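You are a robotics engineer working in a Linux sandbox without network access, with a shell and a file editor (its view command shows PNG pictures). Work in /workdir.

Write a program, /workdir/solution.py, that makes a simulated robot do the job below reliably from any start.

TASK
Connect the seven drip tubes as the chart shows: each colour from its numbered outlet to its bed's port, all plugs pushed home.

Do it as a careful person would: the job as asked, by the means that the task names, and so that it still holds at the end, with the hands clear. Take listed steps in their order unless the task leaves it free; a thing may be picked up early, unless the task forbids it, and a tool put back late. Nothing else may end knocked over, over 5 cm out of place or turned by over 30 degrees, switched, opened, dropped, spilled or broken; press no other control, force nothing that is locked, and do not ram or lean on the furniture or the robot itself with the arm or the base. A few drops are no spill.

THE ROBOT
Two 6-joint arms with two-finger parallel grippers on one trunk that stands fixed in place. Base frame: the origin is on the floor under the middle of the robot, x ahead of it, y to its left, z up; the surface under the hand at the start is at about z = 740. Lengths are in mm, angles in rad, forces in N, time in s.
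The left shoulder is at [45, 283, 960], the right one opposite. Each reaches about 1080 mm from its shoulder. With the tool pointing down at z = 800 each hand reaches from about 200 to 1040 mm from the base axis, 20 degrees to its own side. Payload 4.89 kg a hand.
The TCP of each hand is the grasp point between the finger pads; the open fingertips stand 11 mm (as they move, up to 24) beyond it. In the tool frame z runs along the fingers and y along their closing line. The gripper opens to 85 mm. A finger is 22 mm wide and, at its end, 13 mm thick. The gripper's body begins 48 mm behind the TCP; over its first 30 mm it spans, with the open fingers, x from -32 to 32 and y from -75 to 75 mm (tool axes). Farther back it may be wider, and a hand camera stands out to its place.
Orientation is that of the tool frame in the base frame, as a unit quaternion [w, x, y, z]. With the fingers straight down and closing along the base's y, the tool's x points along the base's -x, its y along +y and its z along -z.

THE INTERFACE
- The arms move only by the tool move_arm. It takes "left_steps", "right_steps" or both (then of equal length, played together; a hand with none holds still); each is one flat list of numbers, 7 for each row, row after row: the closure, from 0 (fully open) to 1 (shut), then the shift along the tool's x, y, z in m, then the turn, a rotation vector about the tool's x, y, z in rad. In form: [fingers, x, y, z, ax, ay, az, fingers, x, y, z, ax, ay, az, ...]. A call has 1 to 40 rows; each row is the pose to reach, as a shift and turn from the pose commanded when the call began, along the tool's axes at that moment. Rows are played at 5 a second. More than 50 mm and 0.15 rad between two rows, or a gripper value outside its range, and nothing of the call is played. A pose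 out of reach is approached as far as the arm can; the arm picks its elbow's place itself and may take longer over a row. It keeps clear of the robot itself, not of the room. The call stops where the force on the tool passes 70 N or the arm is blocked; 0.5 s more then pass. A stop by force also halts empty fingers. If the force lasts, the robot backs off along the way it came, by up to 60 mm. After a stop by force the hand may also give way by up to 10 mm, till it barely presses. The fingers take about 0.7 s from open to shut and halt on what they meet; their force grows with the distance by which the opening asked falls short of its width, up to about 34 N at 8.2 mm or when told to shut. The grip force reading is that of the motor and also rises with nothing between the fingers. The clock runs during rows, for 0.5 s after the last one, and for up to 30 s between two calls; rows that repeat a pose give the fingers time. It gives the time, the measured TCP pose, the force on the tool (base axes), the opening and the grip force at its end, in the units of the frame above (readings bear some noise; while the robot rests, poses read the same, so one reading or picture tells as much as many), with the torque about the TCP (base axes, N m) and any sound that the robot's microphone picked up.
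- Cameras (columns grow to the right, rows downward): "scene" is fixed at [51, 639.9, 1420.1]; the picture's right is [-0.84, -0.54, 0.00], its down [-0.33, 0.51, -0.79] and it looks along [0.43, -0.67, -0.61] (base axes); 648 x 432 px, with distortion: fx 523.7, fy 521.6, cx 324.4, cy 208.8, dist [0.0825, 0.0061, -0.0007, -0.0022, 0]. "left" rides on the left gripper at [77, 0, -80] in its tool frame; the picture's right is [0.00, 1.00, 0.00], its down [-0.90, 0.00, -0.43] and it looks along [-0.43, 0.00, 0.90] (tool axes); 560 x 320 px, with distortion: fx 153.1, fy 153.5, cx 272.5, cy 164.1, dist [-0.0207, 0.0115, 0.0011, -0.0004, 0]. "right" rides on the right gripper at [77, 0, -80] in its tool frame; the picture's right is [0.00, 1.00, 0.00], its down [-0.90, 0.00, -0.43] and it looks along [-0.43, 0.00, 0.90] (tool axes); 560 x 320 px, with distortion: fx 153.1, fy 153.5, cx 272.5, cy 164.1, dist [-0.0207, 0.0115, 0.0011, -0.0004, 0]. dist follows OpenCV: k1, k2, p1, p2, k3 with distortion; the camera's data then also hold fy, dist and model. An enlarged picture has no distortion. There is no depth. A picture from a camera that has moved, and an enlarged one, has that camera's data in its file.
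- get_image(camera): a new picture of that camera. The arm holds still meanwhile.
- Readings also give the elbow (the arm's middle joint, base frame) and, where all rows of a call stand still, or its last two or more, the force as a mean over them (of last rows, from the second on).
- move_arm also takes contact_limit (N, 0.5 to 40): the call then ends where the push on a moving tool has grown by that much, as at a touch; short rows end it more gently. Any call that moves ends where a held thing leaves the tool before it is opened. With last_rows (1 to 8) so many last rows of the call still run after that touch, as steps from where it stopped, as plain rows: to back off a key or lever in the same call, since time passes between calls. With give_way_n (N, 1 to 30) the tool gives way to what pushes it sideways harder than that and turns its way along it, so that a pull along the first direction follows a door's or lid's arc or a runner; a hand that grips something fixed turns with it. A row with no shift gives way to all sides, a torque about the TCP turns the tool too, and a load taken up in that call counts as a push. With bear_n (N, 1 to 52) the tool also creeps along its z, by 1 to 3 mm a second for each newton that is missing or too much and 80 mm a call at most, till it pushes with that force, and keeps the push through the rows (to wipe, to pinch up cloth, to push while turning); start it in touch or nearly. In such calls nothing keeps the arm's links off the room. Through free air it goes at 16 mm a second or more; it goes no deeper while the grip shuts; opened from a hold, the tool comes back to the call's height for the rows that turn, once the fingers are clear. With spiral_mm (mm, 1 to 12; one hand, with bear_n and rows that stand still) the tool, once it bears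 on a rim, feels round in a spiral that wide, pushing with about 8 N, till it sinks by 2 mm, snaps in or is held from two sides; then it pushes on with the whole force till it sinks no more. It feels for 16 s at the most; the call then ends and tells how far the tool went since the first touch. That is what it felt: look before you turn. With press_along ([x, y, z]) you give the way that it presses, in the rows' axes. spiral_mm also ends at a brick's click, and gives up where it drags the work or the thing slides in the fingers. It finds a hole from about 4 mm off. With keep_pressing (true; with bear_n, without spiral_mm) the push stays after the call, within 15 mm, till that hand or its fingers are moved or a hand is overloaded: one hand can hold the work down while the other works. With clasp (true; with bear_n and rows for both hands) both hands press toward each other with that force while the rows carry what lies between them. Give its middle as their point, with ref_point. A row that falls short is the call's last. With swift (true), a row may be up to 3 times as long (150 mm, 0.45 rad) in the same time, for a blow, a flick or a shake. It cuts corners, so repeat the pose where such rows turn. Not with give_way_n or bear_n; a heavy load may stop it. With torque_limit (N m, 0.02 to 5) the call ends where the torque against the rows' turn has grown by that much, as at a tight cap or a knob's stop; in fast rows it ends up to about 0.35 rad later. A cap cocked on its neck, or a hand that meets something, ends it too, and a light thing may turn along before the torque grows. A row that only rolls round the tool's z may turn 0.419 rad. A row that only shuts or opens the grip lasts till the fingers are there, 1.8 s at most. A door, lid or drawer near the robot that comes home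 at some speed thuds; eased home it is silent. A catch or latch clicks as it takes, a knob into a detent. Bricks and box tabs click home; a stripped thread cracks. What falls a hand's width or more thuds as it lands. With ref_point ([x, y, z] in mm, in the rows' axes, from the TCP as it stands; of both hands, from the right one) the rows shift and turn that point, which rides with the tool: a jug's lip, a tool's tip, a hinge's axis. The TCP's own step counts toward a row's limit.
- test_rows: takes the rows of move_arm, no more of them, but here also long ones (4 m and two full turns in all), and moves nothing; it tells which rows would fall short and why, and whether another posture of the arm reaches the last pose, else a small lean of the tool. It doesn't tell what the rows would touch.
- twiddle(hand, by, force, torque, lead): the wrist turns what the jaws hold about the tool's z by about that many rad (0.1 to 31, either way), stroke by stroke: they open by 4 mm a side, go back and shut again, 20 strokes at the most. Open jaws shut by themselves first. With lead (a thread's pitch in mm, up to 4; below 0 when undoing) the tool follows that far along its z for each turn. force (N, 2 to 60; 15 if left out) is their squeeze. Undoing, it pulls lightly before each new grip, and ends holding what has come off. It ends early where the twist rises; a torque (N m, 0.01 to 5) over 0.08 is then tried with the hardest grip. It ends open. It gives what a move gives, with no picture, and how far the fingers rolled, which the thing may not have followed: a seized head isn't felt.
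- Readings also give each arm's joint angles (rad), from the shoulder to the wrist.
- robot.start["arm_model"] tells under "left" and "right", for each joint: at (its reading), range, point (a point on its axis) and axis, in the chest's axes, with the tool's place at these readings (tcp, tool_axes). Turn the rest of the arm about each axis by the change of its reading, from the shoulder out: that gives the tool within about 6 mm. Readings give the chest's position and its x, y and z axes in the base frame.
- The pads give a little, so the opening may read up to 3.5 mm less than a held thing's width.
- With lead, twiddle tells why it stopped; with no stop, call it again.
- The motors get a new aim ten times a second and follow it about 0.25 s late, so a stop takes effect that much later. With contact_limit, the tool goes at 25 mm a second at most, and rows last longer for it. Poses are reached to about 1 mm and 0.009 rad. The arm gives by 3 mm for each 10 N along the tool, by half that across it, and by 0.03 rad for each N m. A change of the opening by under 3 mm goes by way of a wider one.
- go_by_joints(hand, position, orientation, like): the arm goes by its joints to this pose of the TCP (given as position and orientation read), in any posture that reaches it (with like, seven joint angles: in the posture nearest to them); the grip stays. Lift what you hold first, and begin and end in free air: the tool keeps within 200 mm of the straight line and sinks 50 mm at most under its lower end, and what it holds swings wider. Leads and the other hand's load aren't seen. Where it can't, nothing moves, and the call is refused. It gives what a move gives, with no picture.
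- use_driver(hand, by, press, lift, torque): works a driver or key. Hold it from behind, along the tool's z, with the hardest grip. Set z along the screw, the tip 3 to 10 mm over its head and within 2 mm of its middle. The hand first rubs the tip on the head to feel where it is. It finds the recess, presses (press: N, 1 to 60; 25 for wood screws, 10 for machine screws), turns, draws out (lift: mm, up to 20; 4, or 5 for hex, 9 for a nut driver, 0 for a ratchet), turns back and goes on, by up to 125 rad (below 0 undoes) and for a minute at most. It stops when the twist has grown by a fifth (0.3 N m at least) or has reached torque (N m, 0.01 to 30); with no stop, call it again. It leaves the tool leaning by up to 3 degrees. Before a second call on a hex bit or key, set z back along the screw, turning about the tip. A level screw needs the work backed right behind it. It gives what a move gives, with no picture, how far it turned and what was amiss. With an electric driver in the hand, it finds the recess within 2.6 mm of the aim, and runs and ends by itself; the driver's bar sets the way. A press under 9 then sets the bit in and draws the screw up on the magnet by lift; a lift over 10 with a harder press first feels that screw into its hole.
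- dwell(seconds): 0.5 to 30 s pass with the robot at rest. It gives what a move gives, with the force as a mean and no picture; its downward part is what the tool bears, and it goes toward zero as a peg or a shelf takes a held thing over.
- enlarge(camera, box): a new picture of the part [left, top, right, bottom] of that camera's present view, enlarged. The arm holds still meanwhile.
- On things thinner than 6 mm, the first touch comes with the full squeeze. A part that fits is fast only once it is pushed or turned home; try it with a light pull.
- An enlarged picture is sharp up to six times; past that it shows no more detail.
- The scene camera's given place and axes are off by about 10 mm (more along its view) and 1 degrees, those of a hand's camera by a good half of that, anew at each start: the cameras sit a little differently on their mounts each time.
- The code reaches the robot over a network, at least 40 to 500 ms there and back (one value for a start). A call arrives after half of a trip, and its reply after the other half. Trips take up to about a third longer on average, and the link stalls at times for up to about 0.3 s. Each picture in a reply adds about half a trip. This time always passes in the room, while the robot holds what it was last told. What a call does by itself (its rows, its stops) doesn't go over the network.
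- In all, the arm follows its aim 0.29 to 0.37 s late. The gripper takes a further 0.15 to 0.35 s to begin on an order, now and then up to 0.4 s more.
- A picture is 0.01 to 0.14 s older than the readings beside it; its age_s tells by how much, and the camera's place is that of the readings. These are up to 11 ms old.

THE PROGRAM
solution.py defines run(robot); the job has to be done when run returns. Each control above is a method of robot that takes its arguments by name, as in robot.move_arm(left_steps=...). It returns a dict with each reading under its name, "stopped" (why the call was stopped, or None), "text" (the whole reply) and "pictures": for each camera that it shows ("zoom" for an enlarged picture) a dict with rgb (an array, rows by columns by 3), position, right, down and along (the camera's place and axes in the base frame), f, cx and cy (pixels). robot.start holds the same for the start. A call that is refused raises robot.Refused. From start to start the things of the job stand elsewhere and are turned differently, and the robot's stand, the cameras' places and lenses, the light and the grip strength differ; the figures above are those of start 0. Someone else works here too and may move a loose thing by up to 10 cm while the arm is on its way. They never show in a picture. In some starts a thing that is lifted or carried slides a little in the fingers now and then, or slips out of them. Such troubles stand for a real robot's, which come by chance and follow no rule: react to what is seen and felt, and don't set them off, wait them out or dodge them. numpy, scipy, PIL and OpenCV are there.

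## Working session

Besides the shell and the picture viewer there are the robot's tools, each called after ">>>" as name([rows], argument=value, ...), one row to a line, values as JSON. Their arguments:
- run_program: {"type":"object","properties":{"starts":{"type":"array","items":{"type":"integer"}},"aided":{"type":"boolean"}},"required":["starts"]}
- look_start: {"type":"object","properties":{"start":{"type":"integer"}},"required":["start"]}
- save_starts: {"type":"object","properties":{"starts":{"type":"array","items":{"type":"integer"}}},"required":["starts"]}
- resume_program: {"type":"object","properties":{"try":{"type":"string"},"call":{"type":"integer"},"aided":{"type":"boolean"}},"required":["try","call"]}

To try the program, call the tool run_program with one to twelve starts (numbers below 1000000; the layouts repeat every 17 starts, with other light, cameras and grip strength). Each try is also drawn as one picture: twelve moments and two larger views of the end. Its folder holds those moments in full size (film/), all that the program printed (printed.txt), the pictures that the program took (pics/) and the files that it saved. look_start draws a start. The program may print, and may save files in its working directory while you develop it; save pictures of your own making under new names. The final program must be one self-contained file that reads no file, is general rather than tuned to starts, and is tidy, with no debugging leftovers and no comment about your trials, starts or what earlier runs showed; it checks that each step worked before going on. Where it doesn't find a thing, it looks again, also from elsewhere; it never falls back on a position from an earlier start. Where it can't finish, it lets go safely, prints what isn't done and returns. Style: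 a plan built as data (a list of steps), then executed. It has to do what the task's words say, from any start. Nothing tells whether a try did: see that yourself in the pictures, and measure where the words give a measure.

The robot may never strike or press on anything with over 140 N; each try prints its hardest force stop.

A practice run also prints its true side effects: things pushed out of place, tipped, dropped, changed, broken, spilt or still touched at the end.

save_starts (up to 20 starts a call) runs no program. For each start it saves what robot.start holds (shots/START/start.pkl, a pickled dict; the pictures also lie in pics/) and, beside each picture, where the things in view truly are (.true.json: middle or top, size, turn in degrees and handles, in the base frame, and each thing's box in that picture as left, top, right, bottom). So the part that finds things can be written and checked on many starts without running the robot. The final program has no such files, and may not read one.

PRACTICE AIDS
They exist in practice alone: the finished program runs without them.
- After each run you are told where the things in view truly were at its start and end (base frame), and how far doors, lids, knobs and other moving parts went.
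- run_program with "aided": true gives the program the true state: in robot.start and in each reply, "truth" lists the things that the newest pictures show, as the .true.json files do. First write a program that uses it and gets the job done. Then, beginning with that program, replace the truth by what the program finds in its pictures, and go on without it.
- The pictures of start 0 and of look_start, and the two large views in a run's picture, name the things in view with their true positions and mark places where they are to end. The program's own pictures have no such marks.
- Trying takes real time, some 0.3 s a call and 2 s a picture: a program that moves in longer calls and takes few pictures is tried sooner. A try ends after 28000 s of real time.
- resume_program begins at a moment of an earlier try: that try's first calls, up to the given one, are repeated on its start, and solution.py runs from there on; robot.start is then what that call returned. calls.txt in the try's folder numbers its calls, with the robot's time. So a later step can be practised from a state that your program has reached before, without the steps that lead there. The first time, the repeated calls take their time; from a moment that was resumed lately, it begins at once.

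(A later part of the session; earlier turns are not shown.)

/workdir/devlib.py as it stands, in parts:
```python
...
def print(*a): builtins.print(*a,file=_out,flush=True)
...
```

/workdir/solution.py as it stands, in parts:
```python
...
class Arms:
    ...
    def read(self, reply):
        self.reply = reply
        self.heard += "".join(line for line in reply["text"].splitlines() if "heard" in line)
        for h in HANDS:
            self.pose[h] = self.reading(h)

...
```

```bash
cd /workdir && cat t22.py t25.py mk.sh src/dev.py; cat runs/034_start85007/printed.txt | tail -80
```

```text
from off import *
ims=[]
for a in sys.argv[1:]:
    d,ns=a.split(':');L,V,m=runlog(d)
    for n in map(int,ns.split(',')):
        im=np.ascontiguousarray(V[n]['v']['rgb']);cv2.putText(im,f'{d[-2:]}:{n}',(5,20),0,.7,(255,255,0),2);ims.append(im)
save('a',ims,3)
from off import *
ims=[]
for d in sorted(glob.glob(f'runs/{sys.argv[1]}_start*')):
    L,V,m=runlog(d[5:]);C=[e for e in V.values() if e['step']=='check_plugs']
    im=np.ascontiguousarray([e for e in C if e['v']['hand']=='right'][-1]['v']['rgb'][::-1,::-1]);cv2.putText(im,d[5:]+f' {len(C)}',(5,20),0,.7,(255,255,0),2);ims.append(im)
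save('a',ims,3)
cat src/[a-e]_*.py src/dev.py $1 > solution.py; python -c "import ast;ast.parse(open('/workdir/solution.py').read())"

# ---- development aids
import pickle, builtins, time, traceback, functools
_out=open('out.txt','w')
np.set_printoptions(suppress=True,precision=1,linewidth=200)
def log(*a): builtins.print(*a,file=_out,flush=True)
CUR=dict(step='',job=None,calls=0,views=0)
def keep(tag,**k):
    with open('log%02d.pkl'%(CUR['views']//50),'ab') as f: pickle.dump(dict(tag=tag,step=CUR['step'],call=CUR['calls'],colour=CUR['job'].colour if CUR['job'] else None,**k),f)
def vd(v): return dict(hand=v.hand,rgb=v.rgb,f=v.f,centre=v.centre,p=v.nominal.p,R=v.nominal.R,cp=v.camera.p,cR=v.camera.R)
def ypr(R): return Rotation.from_matrix(R@tool().T).as_euler('ZXY',degrees=True)[[0,2,1]]*[1,-1,1]
def loc(p):
    j=CUR['job']; return p if j is None or j.manifold is None else j.manifold.local(p)
def wrap(cls,name,after,before=None):
    f=getattr(cls,name)
    @functools.wraps(f)
    def g(self,*a,**k):
        if before: before(self,*a,**k)
        r=f(self,*a,**k)
        if after: after(self,r,*a,**k)
        return r
    setattr(cls,name,g)
def _read(A,r,reply):
    CUR['calls']+=1
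    CUR['heard']=CUR.get('heard','')+''.join(l for l in reply['text'].splitlines() if 'heard' in l)
wrap(Arms,'read',_read)
def _move(A,r,ways,**k):
    l=A.reply
    for h,w in ways.items():
        w=w[-1] if isinstance(w,list) else w
        log(f"  #{CUR['calls']-1} t={l['clock']} {h[0]}",loc(A.pose[h].p),'err',A.pose[h].p-w.p,round(np.degrees(np.linalg.norm(rotvec(A.pose[h].R.T@w.R))),1),'F',l[h+'_ft_force'],'op',l[h+'_opening'],(r or '')[:140],CUR.pop('heard',''))
    CUR['goal']={**CUR.get('goal',{}),**{h:(w[-1] if isinstance(w,list) else w) for h,w in ways.items()}}
wrap(Arms,'move',_move)
def _look(A,v,hand,point,zoom):
    CUR['calls']+=1;CUR['views']+=1;v.n=CUR['views']
    g=CUR.get('goal',{}).get(hand)
    if g is not None and zoom>5: log(f"  view {v.n} {hand[0]} err",np.array2string(A.pose[hand].p-g.p,precision=2),np.array2string(np.degrees(rotvec(A.pose[hand].R@g.R.T)),precision=2))
    keep('view',n=v.n,v=vd(v),point=np.array(point),truth=A.reply.get('truth'))
wrap(Arms,'look',_look)
def _search(F,r,points):
    o=[x for x in r if np.linalg.norm(x[0]-20*x[1]-r[0][0]+20*r[0][1])>5]
    log('  search',F.views[0].n,loc(r[0][0]),np.round(r[0][1]*100),round(float(r[0][2]),2),'next',[round(float(x[2]),2) for x in o[:2]])
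    keep('search',views=[v.n for v in F.views],r=r,lo=points.min(0),hi=points.max(0))
wrap(PlugFit,'search',_search)
def _pinch(j,r): log('  pinch',r[0],r[1],r[2],'views to',CUR['views'])
wrap(Job,'choose_pinch',_pinch)
wrap(BenchMap,'recentre',lambda B,r,*a:log('  recentre',r[0]-a[1],r[1]*100))
def _held(F,r,fingers,expected):
    H=r[0].inv()@fingers
    log('  inhand',F.views[0].n,np.array2string(H.p-Job.HOLD.p,precision=2),ypr(H.R)[1].round(1),round(float(r[1]),2));keep('inhand',hand=OTHER[F.views[0].hand],p=H.inv().p,R=H.inv().R,views=[CUR['views']-1,CUR['views']])
wrap(PlugFit,'held',_held)
def _begin(name):
    def b(j,*a):
        CUR['job']=j;CUR['step']=name;log(f"== {name} {a} {j.colour} call {CUR['calls']-1} cpu {time.process_time():.0f}")
        keep('state',state={k:((v.p,v.R) if isinstance(v,Pose) else v) for k,v in vars(j).items() if k!='arms'},mount=j.arms.mount,grip=dict(j.arms.grip))
    return b
for _n in ('locate_manifold','pick_up_tube','take_plug','plug_in','unplug','check_plugs','recover','put_down'):
    if hasattr(Job,_n): wrap(Job,_n,None,_begin(_n))
def _bp(B,r,colour,legs,*a): log('   option',colour,len(legs),'cov',B.covered(colour,legs,CHART),'cost',round(r[2].min(),1),r[0][r[2].argmin()])
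wrap(BenchMap,'pinches',_bp)
_ti=Trouble.__init__
def _t(self,*a): log('!! TROUBLE',*a);_ti(self,*a)
Trouble.__init__=_t
def _cr(A,r,goals):
    CUR['calls']+=1; log('  reach',r,[(h[0],loc(g.p),ypr(g.R)) for h,g in goals.items()][0])
wrap(Arms,'can_reach',_cr)
take_plug: no green plug was seen dangling
take_plug: no green plug was seen dangling
take_plug: no green plug was seen dangling
```

```bash
cd /workdir && grep -n -B6 -A3 "TROUBLE" runs/034_start85007/out.txt | cut -c1-200 | head -80; python t22.py 034_start85007:141,142,143,144,145,146,147,148,149
```

```text
497-  #474 t=1071.2 l [-119.6  213.4  246.1] err [ 0.9 -0.6 -1. ] 0.1 F [0.6, -0.6, -0.4] op 39.6  
498-  search 147 [-320.7 -135.6  110.7] [-29. -47. -83.] 0.0 next [0.0, 0.0]
499-  #476 t=1080.6 l [-289.5  204.7  147.5] err [1.6 0.7 1.5] 0.3 F [-0.3, 0.3, 0.2] op 39.6  
500-  #478 t=1082.8 l [-207.   199.2  196. ] err [-1.1  0.3  1.2] 0.5 F [-0.1, -0.2, 0.3] op 39.6  
501-  #480 t=1085.1 l [-123.   208.8  144.4] err [ 0.1  1.1 -1.6] 0.4 F [-0.6, 0.3, -0.4] op 39.6  
502-  search 150 [-265.3 -115.3  199.2] [ 70.  33. -63.] 0.0 next [0.0, 0.0]
503:!! TROUBLE no green plug was seen dangling
504-== recover () green call 481 cpu 158
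505-  #482 t=1094.3 l [-123.   208.8  144.4] err [ 0.2  0.1 -0.1] 0.2 F [-0.4, -0.2, 0.2] op 39.6  
506-  #483 t=1097.9 l [-172.   360.7  310. ] err [-2.   1.1 -0. ] 0.5 F [-0.7, -0.2, -0.2] op 39.6  
--
520-  #503 t=1139.6 l [-121.3  216.6  248.2] err [-0.8  2.6  1.1] 0.2 F [0.5, -0.3, 0.0] op 39.3  
521-  search 159 [-341.6 -204.4   56.4] [-31. -47. -83.] 0.0 next [0.0, 0.0]
522-  #505 t=1148.8 l [-291.   203.1  144.1] err [ 0.1 -0.9 -1.9] 0.3 F [-0.9, 0.4, -1.6] op 39.4  
523-  #507 t=1151.1 l [-206.3  200.3  197.8] err [-0.4  1.4  3. ] 0.3 F [0.1, 0.6, 0.1] op 39.4  
524-  #509 t=1153.3 l [-122.1  207.   144.7] err [ 1.  -0.7 -1.3] 0.2 F [0.2, 0.3, 0.8] op 39.4  
525-  search 162 [-267.9 -120.2  197.1] [ 65.   4. -76.] 0.0 next [0.0, 0.0]
526:!! TROUBLE no green plug was seen dangling
527-== recover () green call 510 cpu 184
528-  #511 t=1161.1 l [-122.2  207.   144.8] err [0.  0.4 0. ] 0.1 F [-0.6, -0.8, -0.4] op 39.4  
529-  #512 t=1164.6 l [-168.8  359.6  310.1] err [1.2 0.  0.1] 0.3 F [0.2, -0.4, 0.5] op 39.4  
--
543-  #532 t=1207.7 l [-121.2  214.4  246.9] err [-0.7  0.4 -0.2] 0.3 F [-0.1, 0.6, -0.2] op 39.3  
544-  search 171 [-322.4 -131.2  112. ] [-46. -45. -77.] 0.0 next [0.0, 0.0]
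545-  #534 t=1216.3 l [-291.8  204.   145.4] err [-0.7 -0.  -0.6] 0.2 F [-0.1, 0.2, 1.0] op 39.3  
546-  #536 t=1218.6 l [-205.9  199.   193.6] err [-0.   0.1 -1.2] 0.4 F [-0.7, 0.3, -0.9] op 39.3  
547-  #538 t=1220.8 l [-120.9  207.9  147.6] err [2.2 0.2 1.6] 0.2 F [-0.6, 0.0, 0.1] op 39.3  
548-  search 174 [-268.2 -125.4  198.9] [ 65.  13. -75.] 0.0 next [0.0, 0.0]
549:!! TROUBLE no green plug was seen dangling
550-== recover () green call 539 cpu 209
551-  #540 t=1228.5 l [-120.9  207.9  147.7] err [ 0.1  0.3 -0.1] 0.2 F [-0.1, 0.6, -0.2] op 39.3  
552-  #541 t=1232.0 l [-173.   361.1  309.3] err [-3.   1.5 -0.7] 0.3 F [0.2, 0.5, 0.0] op 39.3  
```

View /workdir/v/a.png

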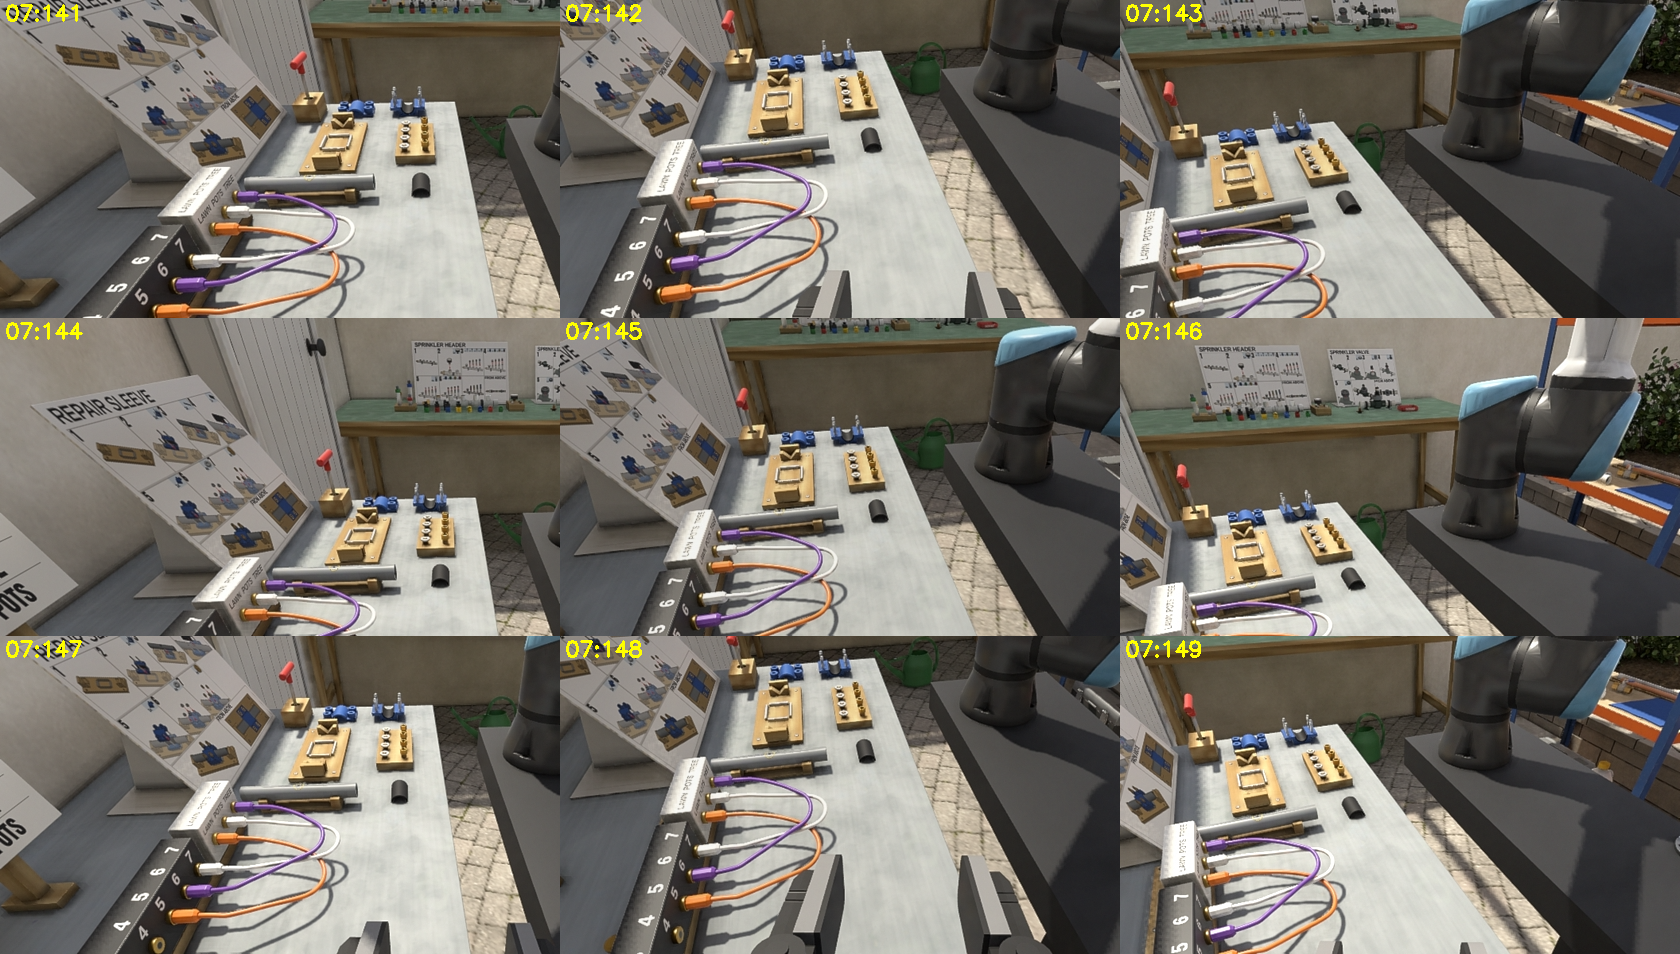

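```bash
cd /workdir && sed -n 450,484p runs/034_start85007/out.txt | cut -c1-170; echo ...; sed -n 549,600p runs/034_start85007/out.txt | cut -c1-170; ls runs/034_start85007 runs/034_start85007/film; python t22.py 034_start85007:133,134,135,136,137,138,175,176,177,178,179,180
```

```text
  view 131 r err [-0.43 -0.1  -0.23] [-0.25 -0.15 -0.14]
  #420 t=944.6 r [-32.9  37.3  12.4] err [-0.1 -0.3  0.8] 0.2 F [-3.4, 0.9, 2.6] op 14.3  
  #421 t=947.4 r [-23.   37.2  12.5] err [-3.2 -0.4  0.9] 0.2 F [-13.9, 1.4, 5.6] op 14.3  heard: snap
  view 132 r err [-3.78 -0.23  0.87] [-0.07  0.26  0.19]
  #423 t=950.2 r [-23.   37.3  12.6] err [ 0.5 -0.   0.1] 0.2 F [-0.2, 0.2, 0.2] op 24.0  
  #424 t=952.3 r [-63.8  38.1  74.6] err [ 4.   0.6 -2. ] 0.1 F [0.3, 0.2, 0.6] op 24.0  
== pick_up_tube () yellow call 424 cpu 121
  #425 t=955.0 l [-151.2  235.7  308.5] err [1.9 0.7 0.6] 0.2 F [-0.7, 0.1, -0.1] op 16.2  
  #425 t=955.0 r [-152.6 -147.5  307.7] err [ 0.4 -2.5 -0.2] 0.2 F [0.2, -1.0, 0.9] op 17.2  
   option green 2 cov 18 cost 0.6 [-216.1  182.2]
  pinch green [-216.1  182.2] [0.8 0.5] views to 136
  reach True ('l', array([-231.1,  182.2,  -31. ]), array([31.9, -0. ,  0. ]))
  #431 t=961.6 l [-217.6  183.7   49.3] err [-1.4  1.5  0.3] 0.4 F [0.1, 0.0, -0.3] op 16.2  
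  #431 t=961.6 r [-171.8 -298.3  309.8] err [-1.8  2.1 -0.2] 0.2 F [-0.4, -0.4, -0.6] op 17.2  
  recentre [-7.  -3.8] [84.8 53. ]
  #433 t=963.8 l [-222.5  179.4   33.7] err [ 0.7  1.  -0.3] 0.2 F [-0.1, -0.7, -0.1] op 16.2  
  #434 t=966.7 l [-223.2  178.   -14.2] err [ 0.  -0.4 -0.2] 0.2 F [-0.3, -0.6, -0.6] op 16.2  
  #435 t=968.5 l [-223.1  177.9  -21.8] err [ 0.1 -0.5  0.2] 0.2 F [-0.5, -0.3, 0.6] op 16.2  
  #436 t=970.8 l [-223.4  178.8  -25. ] err [-0.2  0.4  2. ] 0.4 F [-0.7, 0.1, 0.1] op 16.2 stopped in row 7 (left hand): the force on the tool changed by as much as was 
  #437 t=971.9 l [-223.4  178.8  -25. ] err [ 0.   0.  -0.5] 0.0 F [0.4, 0.0, 0.7] op 16.2  
  #438 t=973.6 l [-223.3  178.7  -25. ] err [ 0.1 -0.1  0. ] 0.5 F [0.8, -1.4, 0.6] op 5.0  
  #440 t=986.6 l [-223.6  181.   249.2] err [-0.4  2.6 -0.8] 0.2 F [0.4, 0.1, -0.6] op 5.0  
== take_plug () green call 440 cpu 124
  #441 t=988.4 r [-169.6 -300.2  309.9] err [ 0.4  0.2 -0.1] 0.2 F [-0.7, 0.0, 0.3] op 39.9  
  #442 t=991.7 l [-213.6   29.4  391.3] err [ 1.4 -0.2  1.3] 0.2 F [0.4, -0.3, -1.1] op 5.0  
  #444 t=1006.6 r [-283.9 -125.7  176.4] err [-0.9 -1.  -0.6] 0.4 F [0.1, 0.6, 0.4] op 39.9  
  #446 t=1008.8 r [-206.3 -116.5  222.1] err [-0.4  1.7  0.8] 0.1 F [-0.6, -0.1, -0.4] op 39.9  
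  #448 t=1010.9 r [-130.4 -130.4  178.3] err [ 0.9 -2.2  1.3] 0.2 F [-0.5, -0.6, -0.1] op 39.9  
  search 138 [-169.3   47.7  244.7] [-19. -38. -90.] 0.44 next []
  #450 t=1019.5 r [-129.3    5.6  306.4] err [2.3 0.3 0.6] 0.3 F [0.6, 0.6, -0.2] op 39.9  
  #451 t=1021.8 r [-159.5   44.2  270.9] err [-0.5 -0.5  1. ] 0.4 F [0.0, -0.2, -0.2] op 39.9  
  #452 t=1023.8 r [-159.5   45.2  270.6] err [ 0.   1.  -0.3] 0.0 F [-0.3, -0.1, -0.3] op 15.7  
  #453 t=1025.7 l [-213.4   28.9  390.9] err [0. 0. 0.] 0.1 F [0.0, -0.4, 0.1] op 30.5  
  #454 t=1026.8 l [-215.1   29.6  429.8] err [-0.1 -0.  -0.2] 0.2 F [0.0, 0.3, -0.1] op 30.5  
== take_plug () green call 454 cpu 131
...
!! TROUBLE no green plug was seen dangling
== recover () green call 539 cpu 209
  #540 t=1228.5 l [-120.9  207.9  147.7] err [ 0.1  0.3 -0.1] 0.2 F [-0.1, 0.6, -0.2] op 39.3  
  #541 t=1232.0 l [-173.   361.1  309.3] err [-3.   1.5 -0.7] 0.3 F [0.2, 0.5, 0.0] op 39.3  
== put_down ('right',) green call 541 cpu 209
  #542 t=1233.2 l [-169.2  358.4  310.9] err [ 0.8 -1.2  0.9] 0.1 F [-0.2, -1.0, 0.1] op 39.3  
  #543 t=1236.3 r [-240.    85.4  240.6] err [0.  0.6 0.6] 0.2 F [0.4, -0.1, -0.4] op 15.7  
  #545 t=1251.9 r [-241.6 -154.1   -1.1] err [-1.6  1.1 -1.1] 0.2 F [0.0, 0.5, -0.1] op 15.2  
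  #546 t=1253.6 r [-241.5 -154.    -1.1] err [0.1 0.1 0. ] 0.5 F [-0.9, 0.2, 0.2] op 29.7  
== pick_up_tube () green call 546 cpu 209
  #547 t=1256.5 l [-153.5  235.2  307.4] err [-0.4  0.2 -0.5] 0.2 F [-0.4, 0.4, -0.5] op 16.5  
  #547 t=1256.5 r [-153.3 -149.4  307.7] err [-0.3 -4.4 -0.2] 0.3 F [0.0, 0.2, 0.0] op 17.0  
   option green 2 cov 0 cost 2.2 [-307.6 -239.4]
  pinch green [-307.6 -239.4] [0.1 1. ] views to 180
  reach False ('r', array([-322.6, -239.4,  -31. ]), array([81.9, -0. ,  0. ]))
  reach True ('r', array([-322.1, -236.2,  -29.4]), array([ 81.9, -10. ,   0. ]))
  #554 t=1263.4 r [-306.4 -218.5   49.4] err [-1.2  3.9 -0. ] 0.2 F [0.2, 0.3, 0.1] op 17.0  
  #554 t=1263.4 l [-170.4  359.4  311.1] err [-0.4 -0.2  1.1] 0.4 F [-0.1, 0.8, -0.1] op 16.5  
  recentre [-0.5  0.1] [13.9 99. ]
  #556 t=1265.7 r [-305.5 -226.1   34.7] err [ 0.6 -1.2  0.1] 0.2 F [0.9, 0.8, -0.1] op 17.0  
  #557 t=1268.6 r [-306.6 -232.8  -12.6] err [0.6 0.4 0. ] 0.2 F [-0.7, -0.2, 1.0] op 17.0  
  #558 t=1270.5 r [-307.2 -234.5  -19.8] err [0.2 0.  0.7] 0.5 F [-0.6, -0.6, 0.8] op 17.0  
  #559 t=1273.2 r [-306.8 -234.6  -23.7] err [0.7 0.8 1.7] 0.3 F [-0.5, 0.5, 0.2] op 17.0 stopped in row 9 (right hand): the force on the tool changed by as much as was a
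  #560 t=1274.3 r [-307.6 -234.5  -22.8] err [-0.8  0.1  0.4] 0.0 F [-0.7, -0.1, 0.1] op 17.0  
  #561 t=1276.0 r [-307.5 -234.5  -22.6] err [0.1 0.  0.2] 0.0 F [0.5, 0.6, 0.5] op 4.9  
  #563 t=1289.3 r [-251.4 -240.   249.4] err [-1.4 -0.6 -0.6] 0.2 F [0.4, 0.1, -0.6] op 4.5  
== take_plug () green call 563 cpu 211
  #564 t=1291.1 l [-170.4  359.4  310.2] err [-0.4 -0.2  0.2] 0.3 F [-0.4, -1.1, -0.5] op 39.5  
  #565 t=1296.3 r [-215.3   30.   389.7] err [-0.3  0.4 -0.3] 0.4 F [-0.3, -1.0, 0.0] op 4.5  
  #567 t=1311.1 l [-279.6  183.8  177.9] err [ 3.4 -0.   0.9] 0.5 F [0.3, -0.6, 1.0] op 39.1  
  #569 t=1313.1 l [-206.6  178.4  217.8] err [-0.7  1.  -3.5] 0.2 F [-0.1, 0.1, 0.3] op 39.1  
  #571 t=1315.2 l [-132.6  186.9  178.3] err [-1.3 -0.6  1.3] 0.2 F [0.2, 0.3, 0.1] op 39.1  
  search 182 [-169.7   10.8  219.3] [-22. -62. -76.] 0.57 next [0.27, 0.27]
  #573 t=1323.1 l [-299.3  220.7  187.2] err [-1.6  0.3 -0.2] 0.2 F [0.2, 0.8, 0.1] op 39.1  
  #575 t=1325.3 l [-206.9  221.7  242.4] err [-1.   0.6  2. ] 0.3 F [0.3, 0.6, 0.2] op 39.1  
  #577 t=1327.6 l [-115.   222.8  187.9] err [ 1.5 -1.2  0.5] 0.1 F [0.6, 0.0, -0.1] op 39.1  
  search 185 [-170.    10.8  219.6] [-23. -60. -76.] 0.49 next []
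  #579 t=1334.6 l [-139.5   89.4  215.3] err [ 2.2  0.1 -3.1] 0.6 F [-0.2, -1.0, 0.6] op 39.1  
  #580 t=1337.0 l [-162.2   36.   231.4] err [-1.3  2.1  0.1] 0.3 F [0.7, -0.4, -0.7] op 39.1  
  #581 t=1338.9 l [-162.2   36.   231.5] err [0.  0.  0.1] 0.0 F [-0.2, 0.0, 0.0] op 15.2  
  #582 t=1340.6 r [-215.3   29.9  389.7] err [ 0.  -0.1  0. ] 0.4 F [0.4, -0.3, 0.1] op 29.8  
  #583 t=1341.7 r [-214.5   28.2  431. ] err [ 0.5 -1.4  1. ] 0.3 F [1.2, 0.0, 0.0] op 29.8  
== take_plug () green call 583 cpu 222
  #584 t=1344.2 r [-168.8 -298.8  309.9] err [ 1.2  1.6 -0.1] 0.5 F [0.4, -0.3, -0.4] op 39.9  
  #585 t=1350.3 l [-178.4   99.7  399.9] err [ 1.6  0.1 -0.1] 0.3 F [-0.4, 0.2, -0.3] op 15.2  
  #587 t=1357.2 r [-284.  -126.2  177.3] err [-1.  -1.5  0.3] 0.4 F [-0.2, 0.0, 0.2] op 39.9  
  #589 t=1359.4 r [-206.  -118.   222.7] err [-0.1  0.2  1.4] 0.2 F [-0.5, -0.3, 0.3] op 39.9  
  #591 t=1361.4 r [-131.4 -126.9  176.9] err [-0.1  1.3 -0.1] 0.0 F [-0.3, 0.0, -0.4] op 39.9  
  search 188 [-216.5  118.7  165.7] [ -6.  12. -99.] 0.59 next []
  #593 t=1369.2 r [-187.    48.6  204.5] err [3.2 0.4 2.8] 0.3 F [0.0, -0.7, -0.1] op 39.9  
  #594 t=1371.5 r [-210.3  102.7  185.8] err [ 0.1 -0.1 -1.4] 0.1 F [-0.2, 0.5, -0.2] op 39.9  
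  #595 t=1373.3 r [-210.3  102.8  185.8] err [0.  0.1 0. ] 0.1 F [0.1, 0.6, 0.4] op 15.5  
runs/034_start85007:
calls.txt
film
film.png
log00.pkl
log01.pkl
log02.pkl
log03.pkl
log04.pkl
out.txt
pics
printed.txt
solution.py

runs/034_start85007/film:
00_0s.png
01_48s.png
02_98s.png
03_150s.png
04_215s.png
05_308s.png
06_489s.png
07_682s.png
08_902s.png
09_1056s.png
10_1236s.png
11_1428s.png
```

View /workdir/runs/034_start85007/film/09_1056s.png

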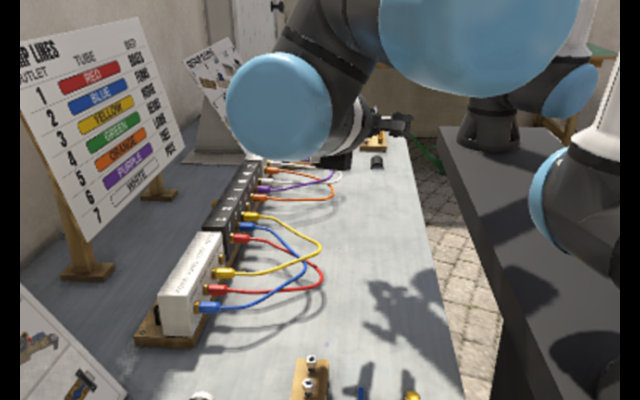

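```bash
cd /workdir && cat src/[a-e]_*.py > solution.py && python -c "import ast;ast.parse(open('solution.py').read())" && python -m pyflakes solution.py 2>&1 | head; grep -n "open(\|pickle\|truth\|import " solution.py; wc -l solution.py; cp solution.py final_035.py; python -c "
for s in (100,1001,5003,77777,123456,424242,500000,999999,2024,31337,250001,765432): print(s,s%17)"
```

```text
python3.13: No module named pyflakes
10:import itertools
11:from dataclasses import dataclass
13:import cv2
14:import numpy as np
15:from scipy.optimize import least_squares
16:from scipy.spatial.distance import cdist
17:from scipy.spatial.transform import Rotation
1102 solution.py
100 15
1001 15
5003 5
77777 2
123456 2
424242 7
500000 13
999999 8
2024 1
31337 6
250001 16
765432 7
```

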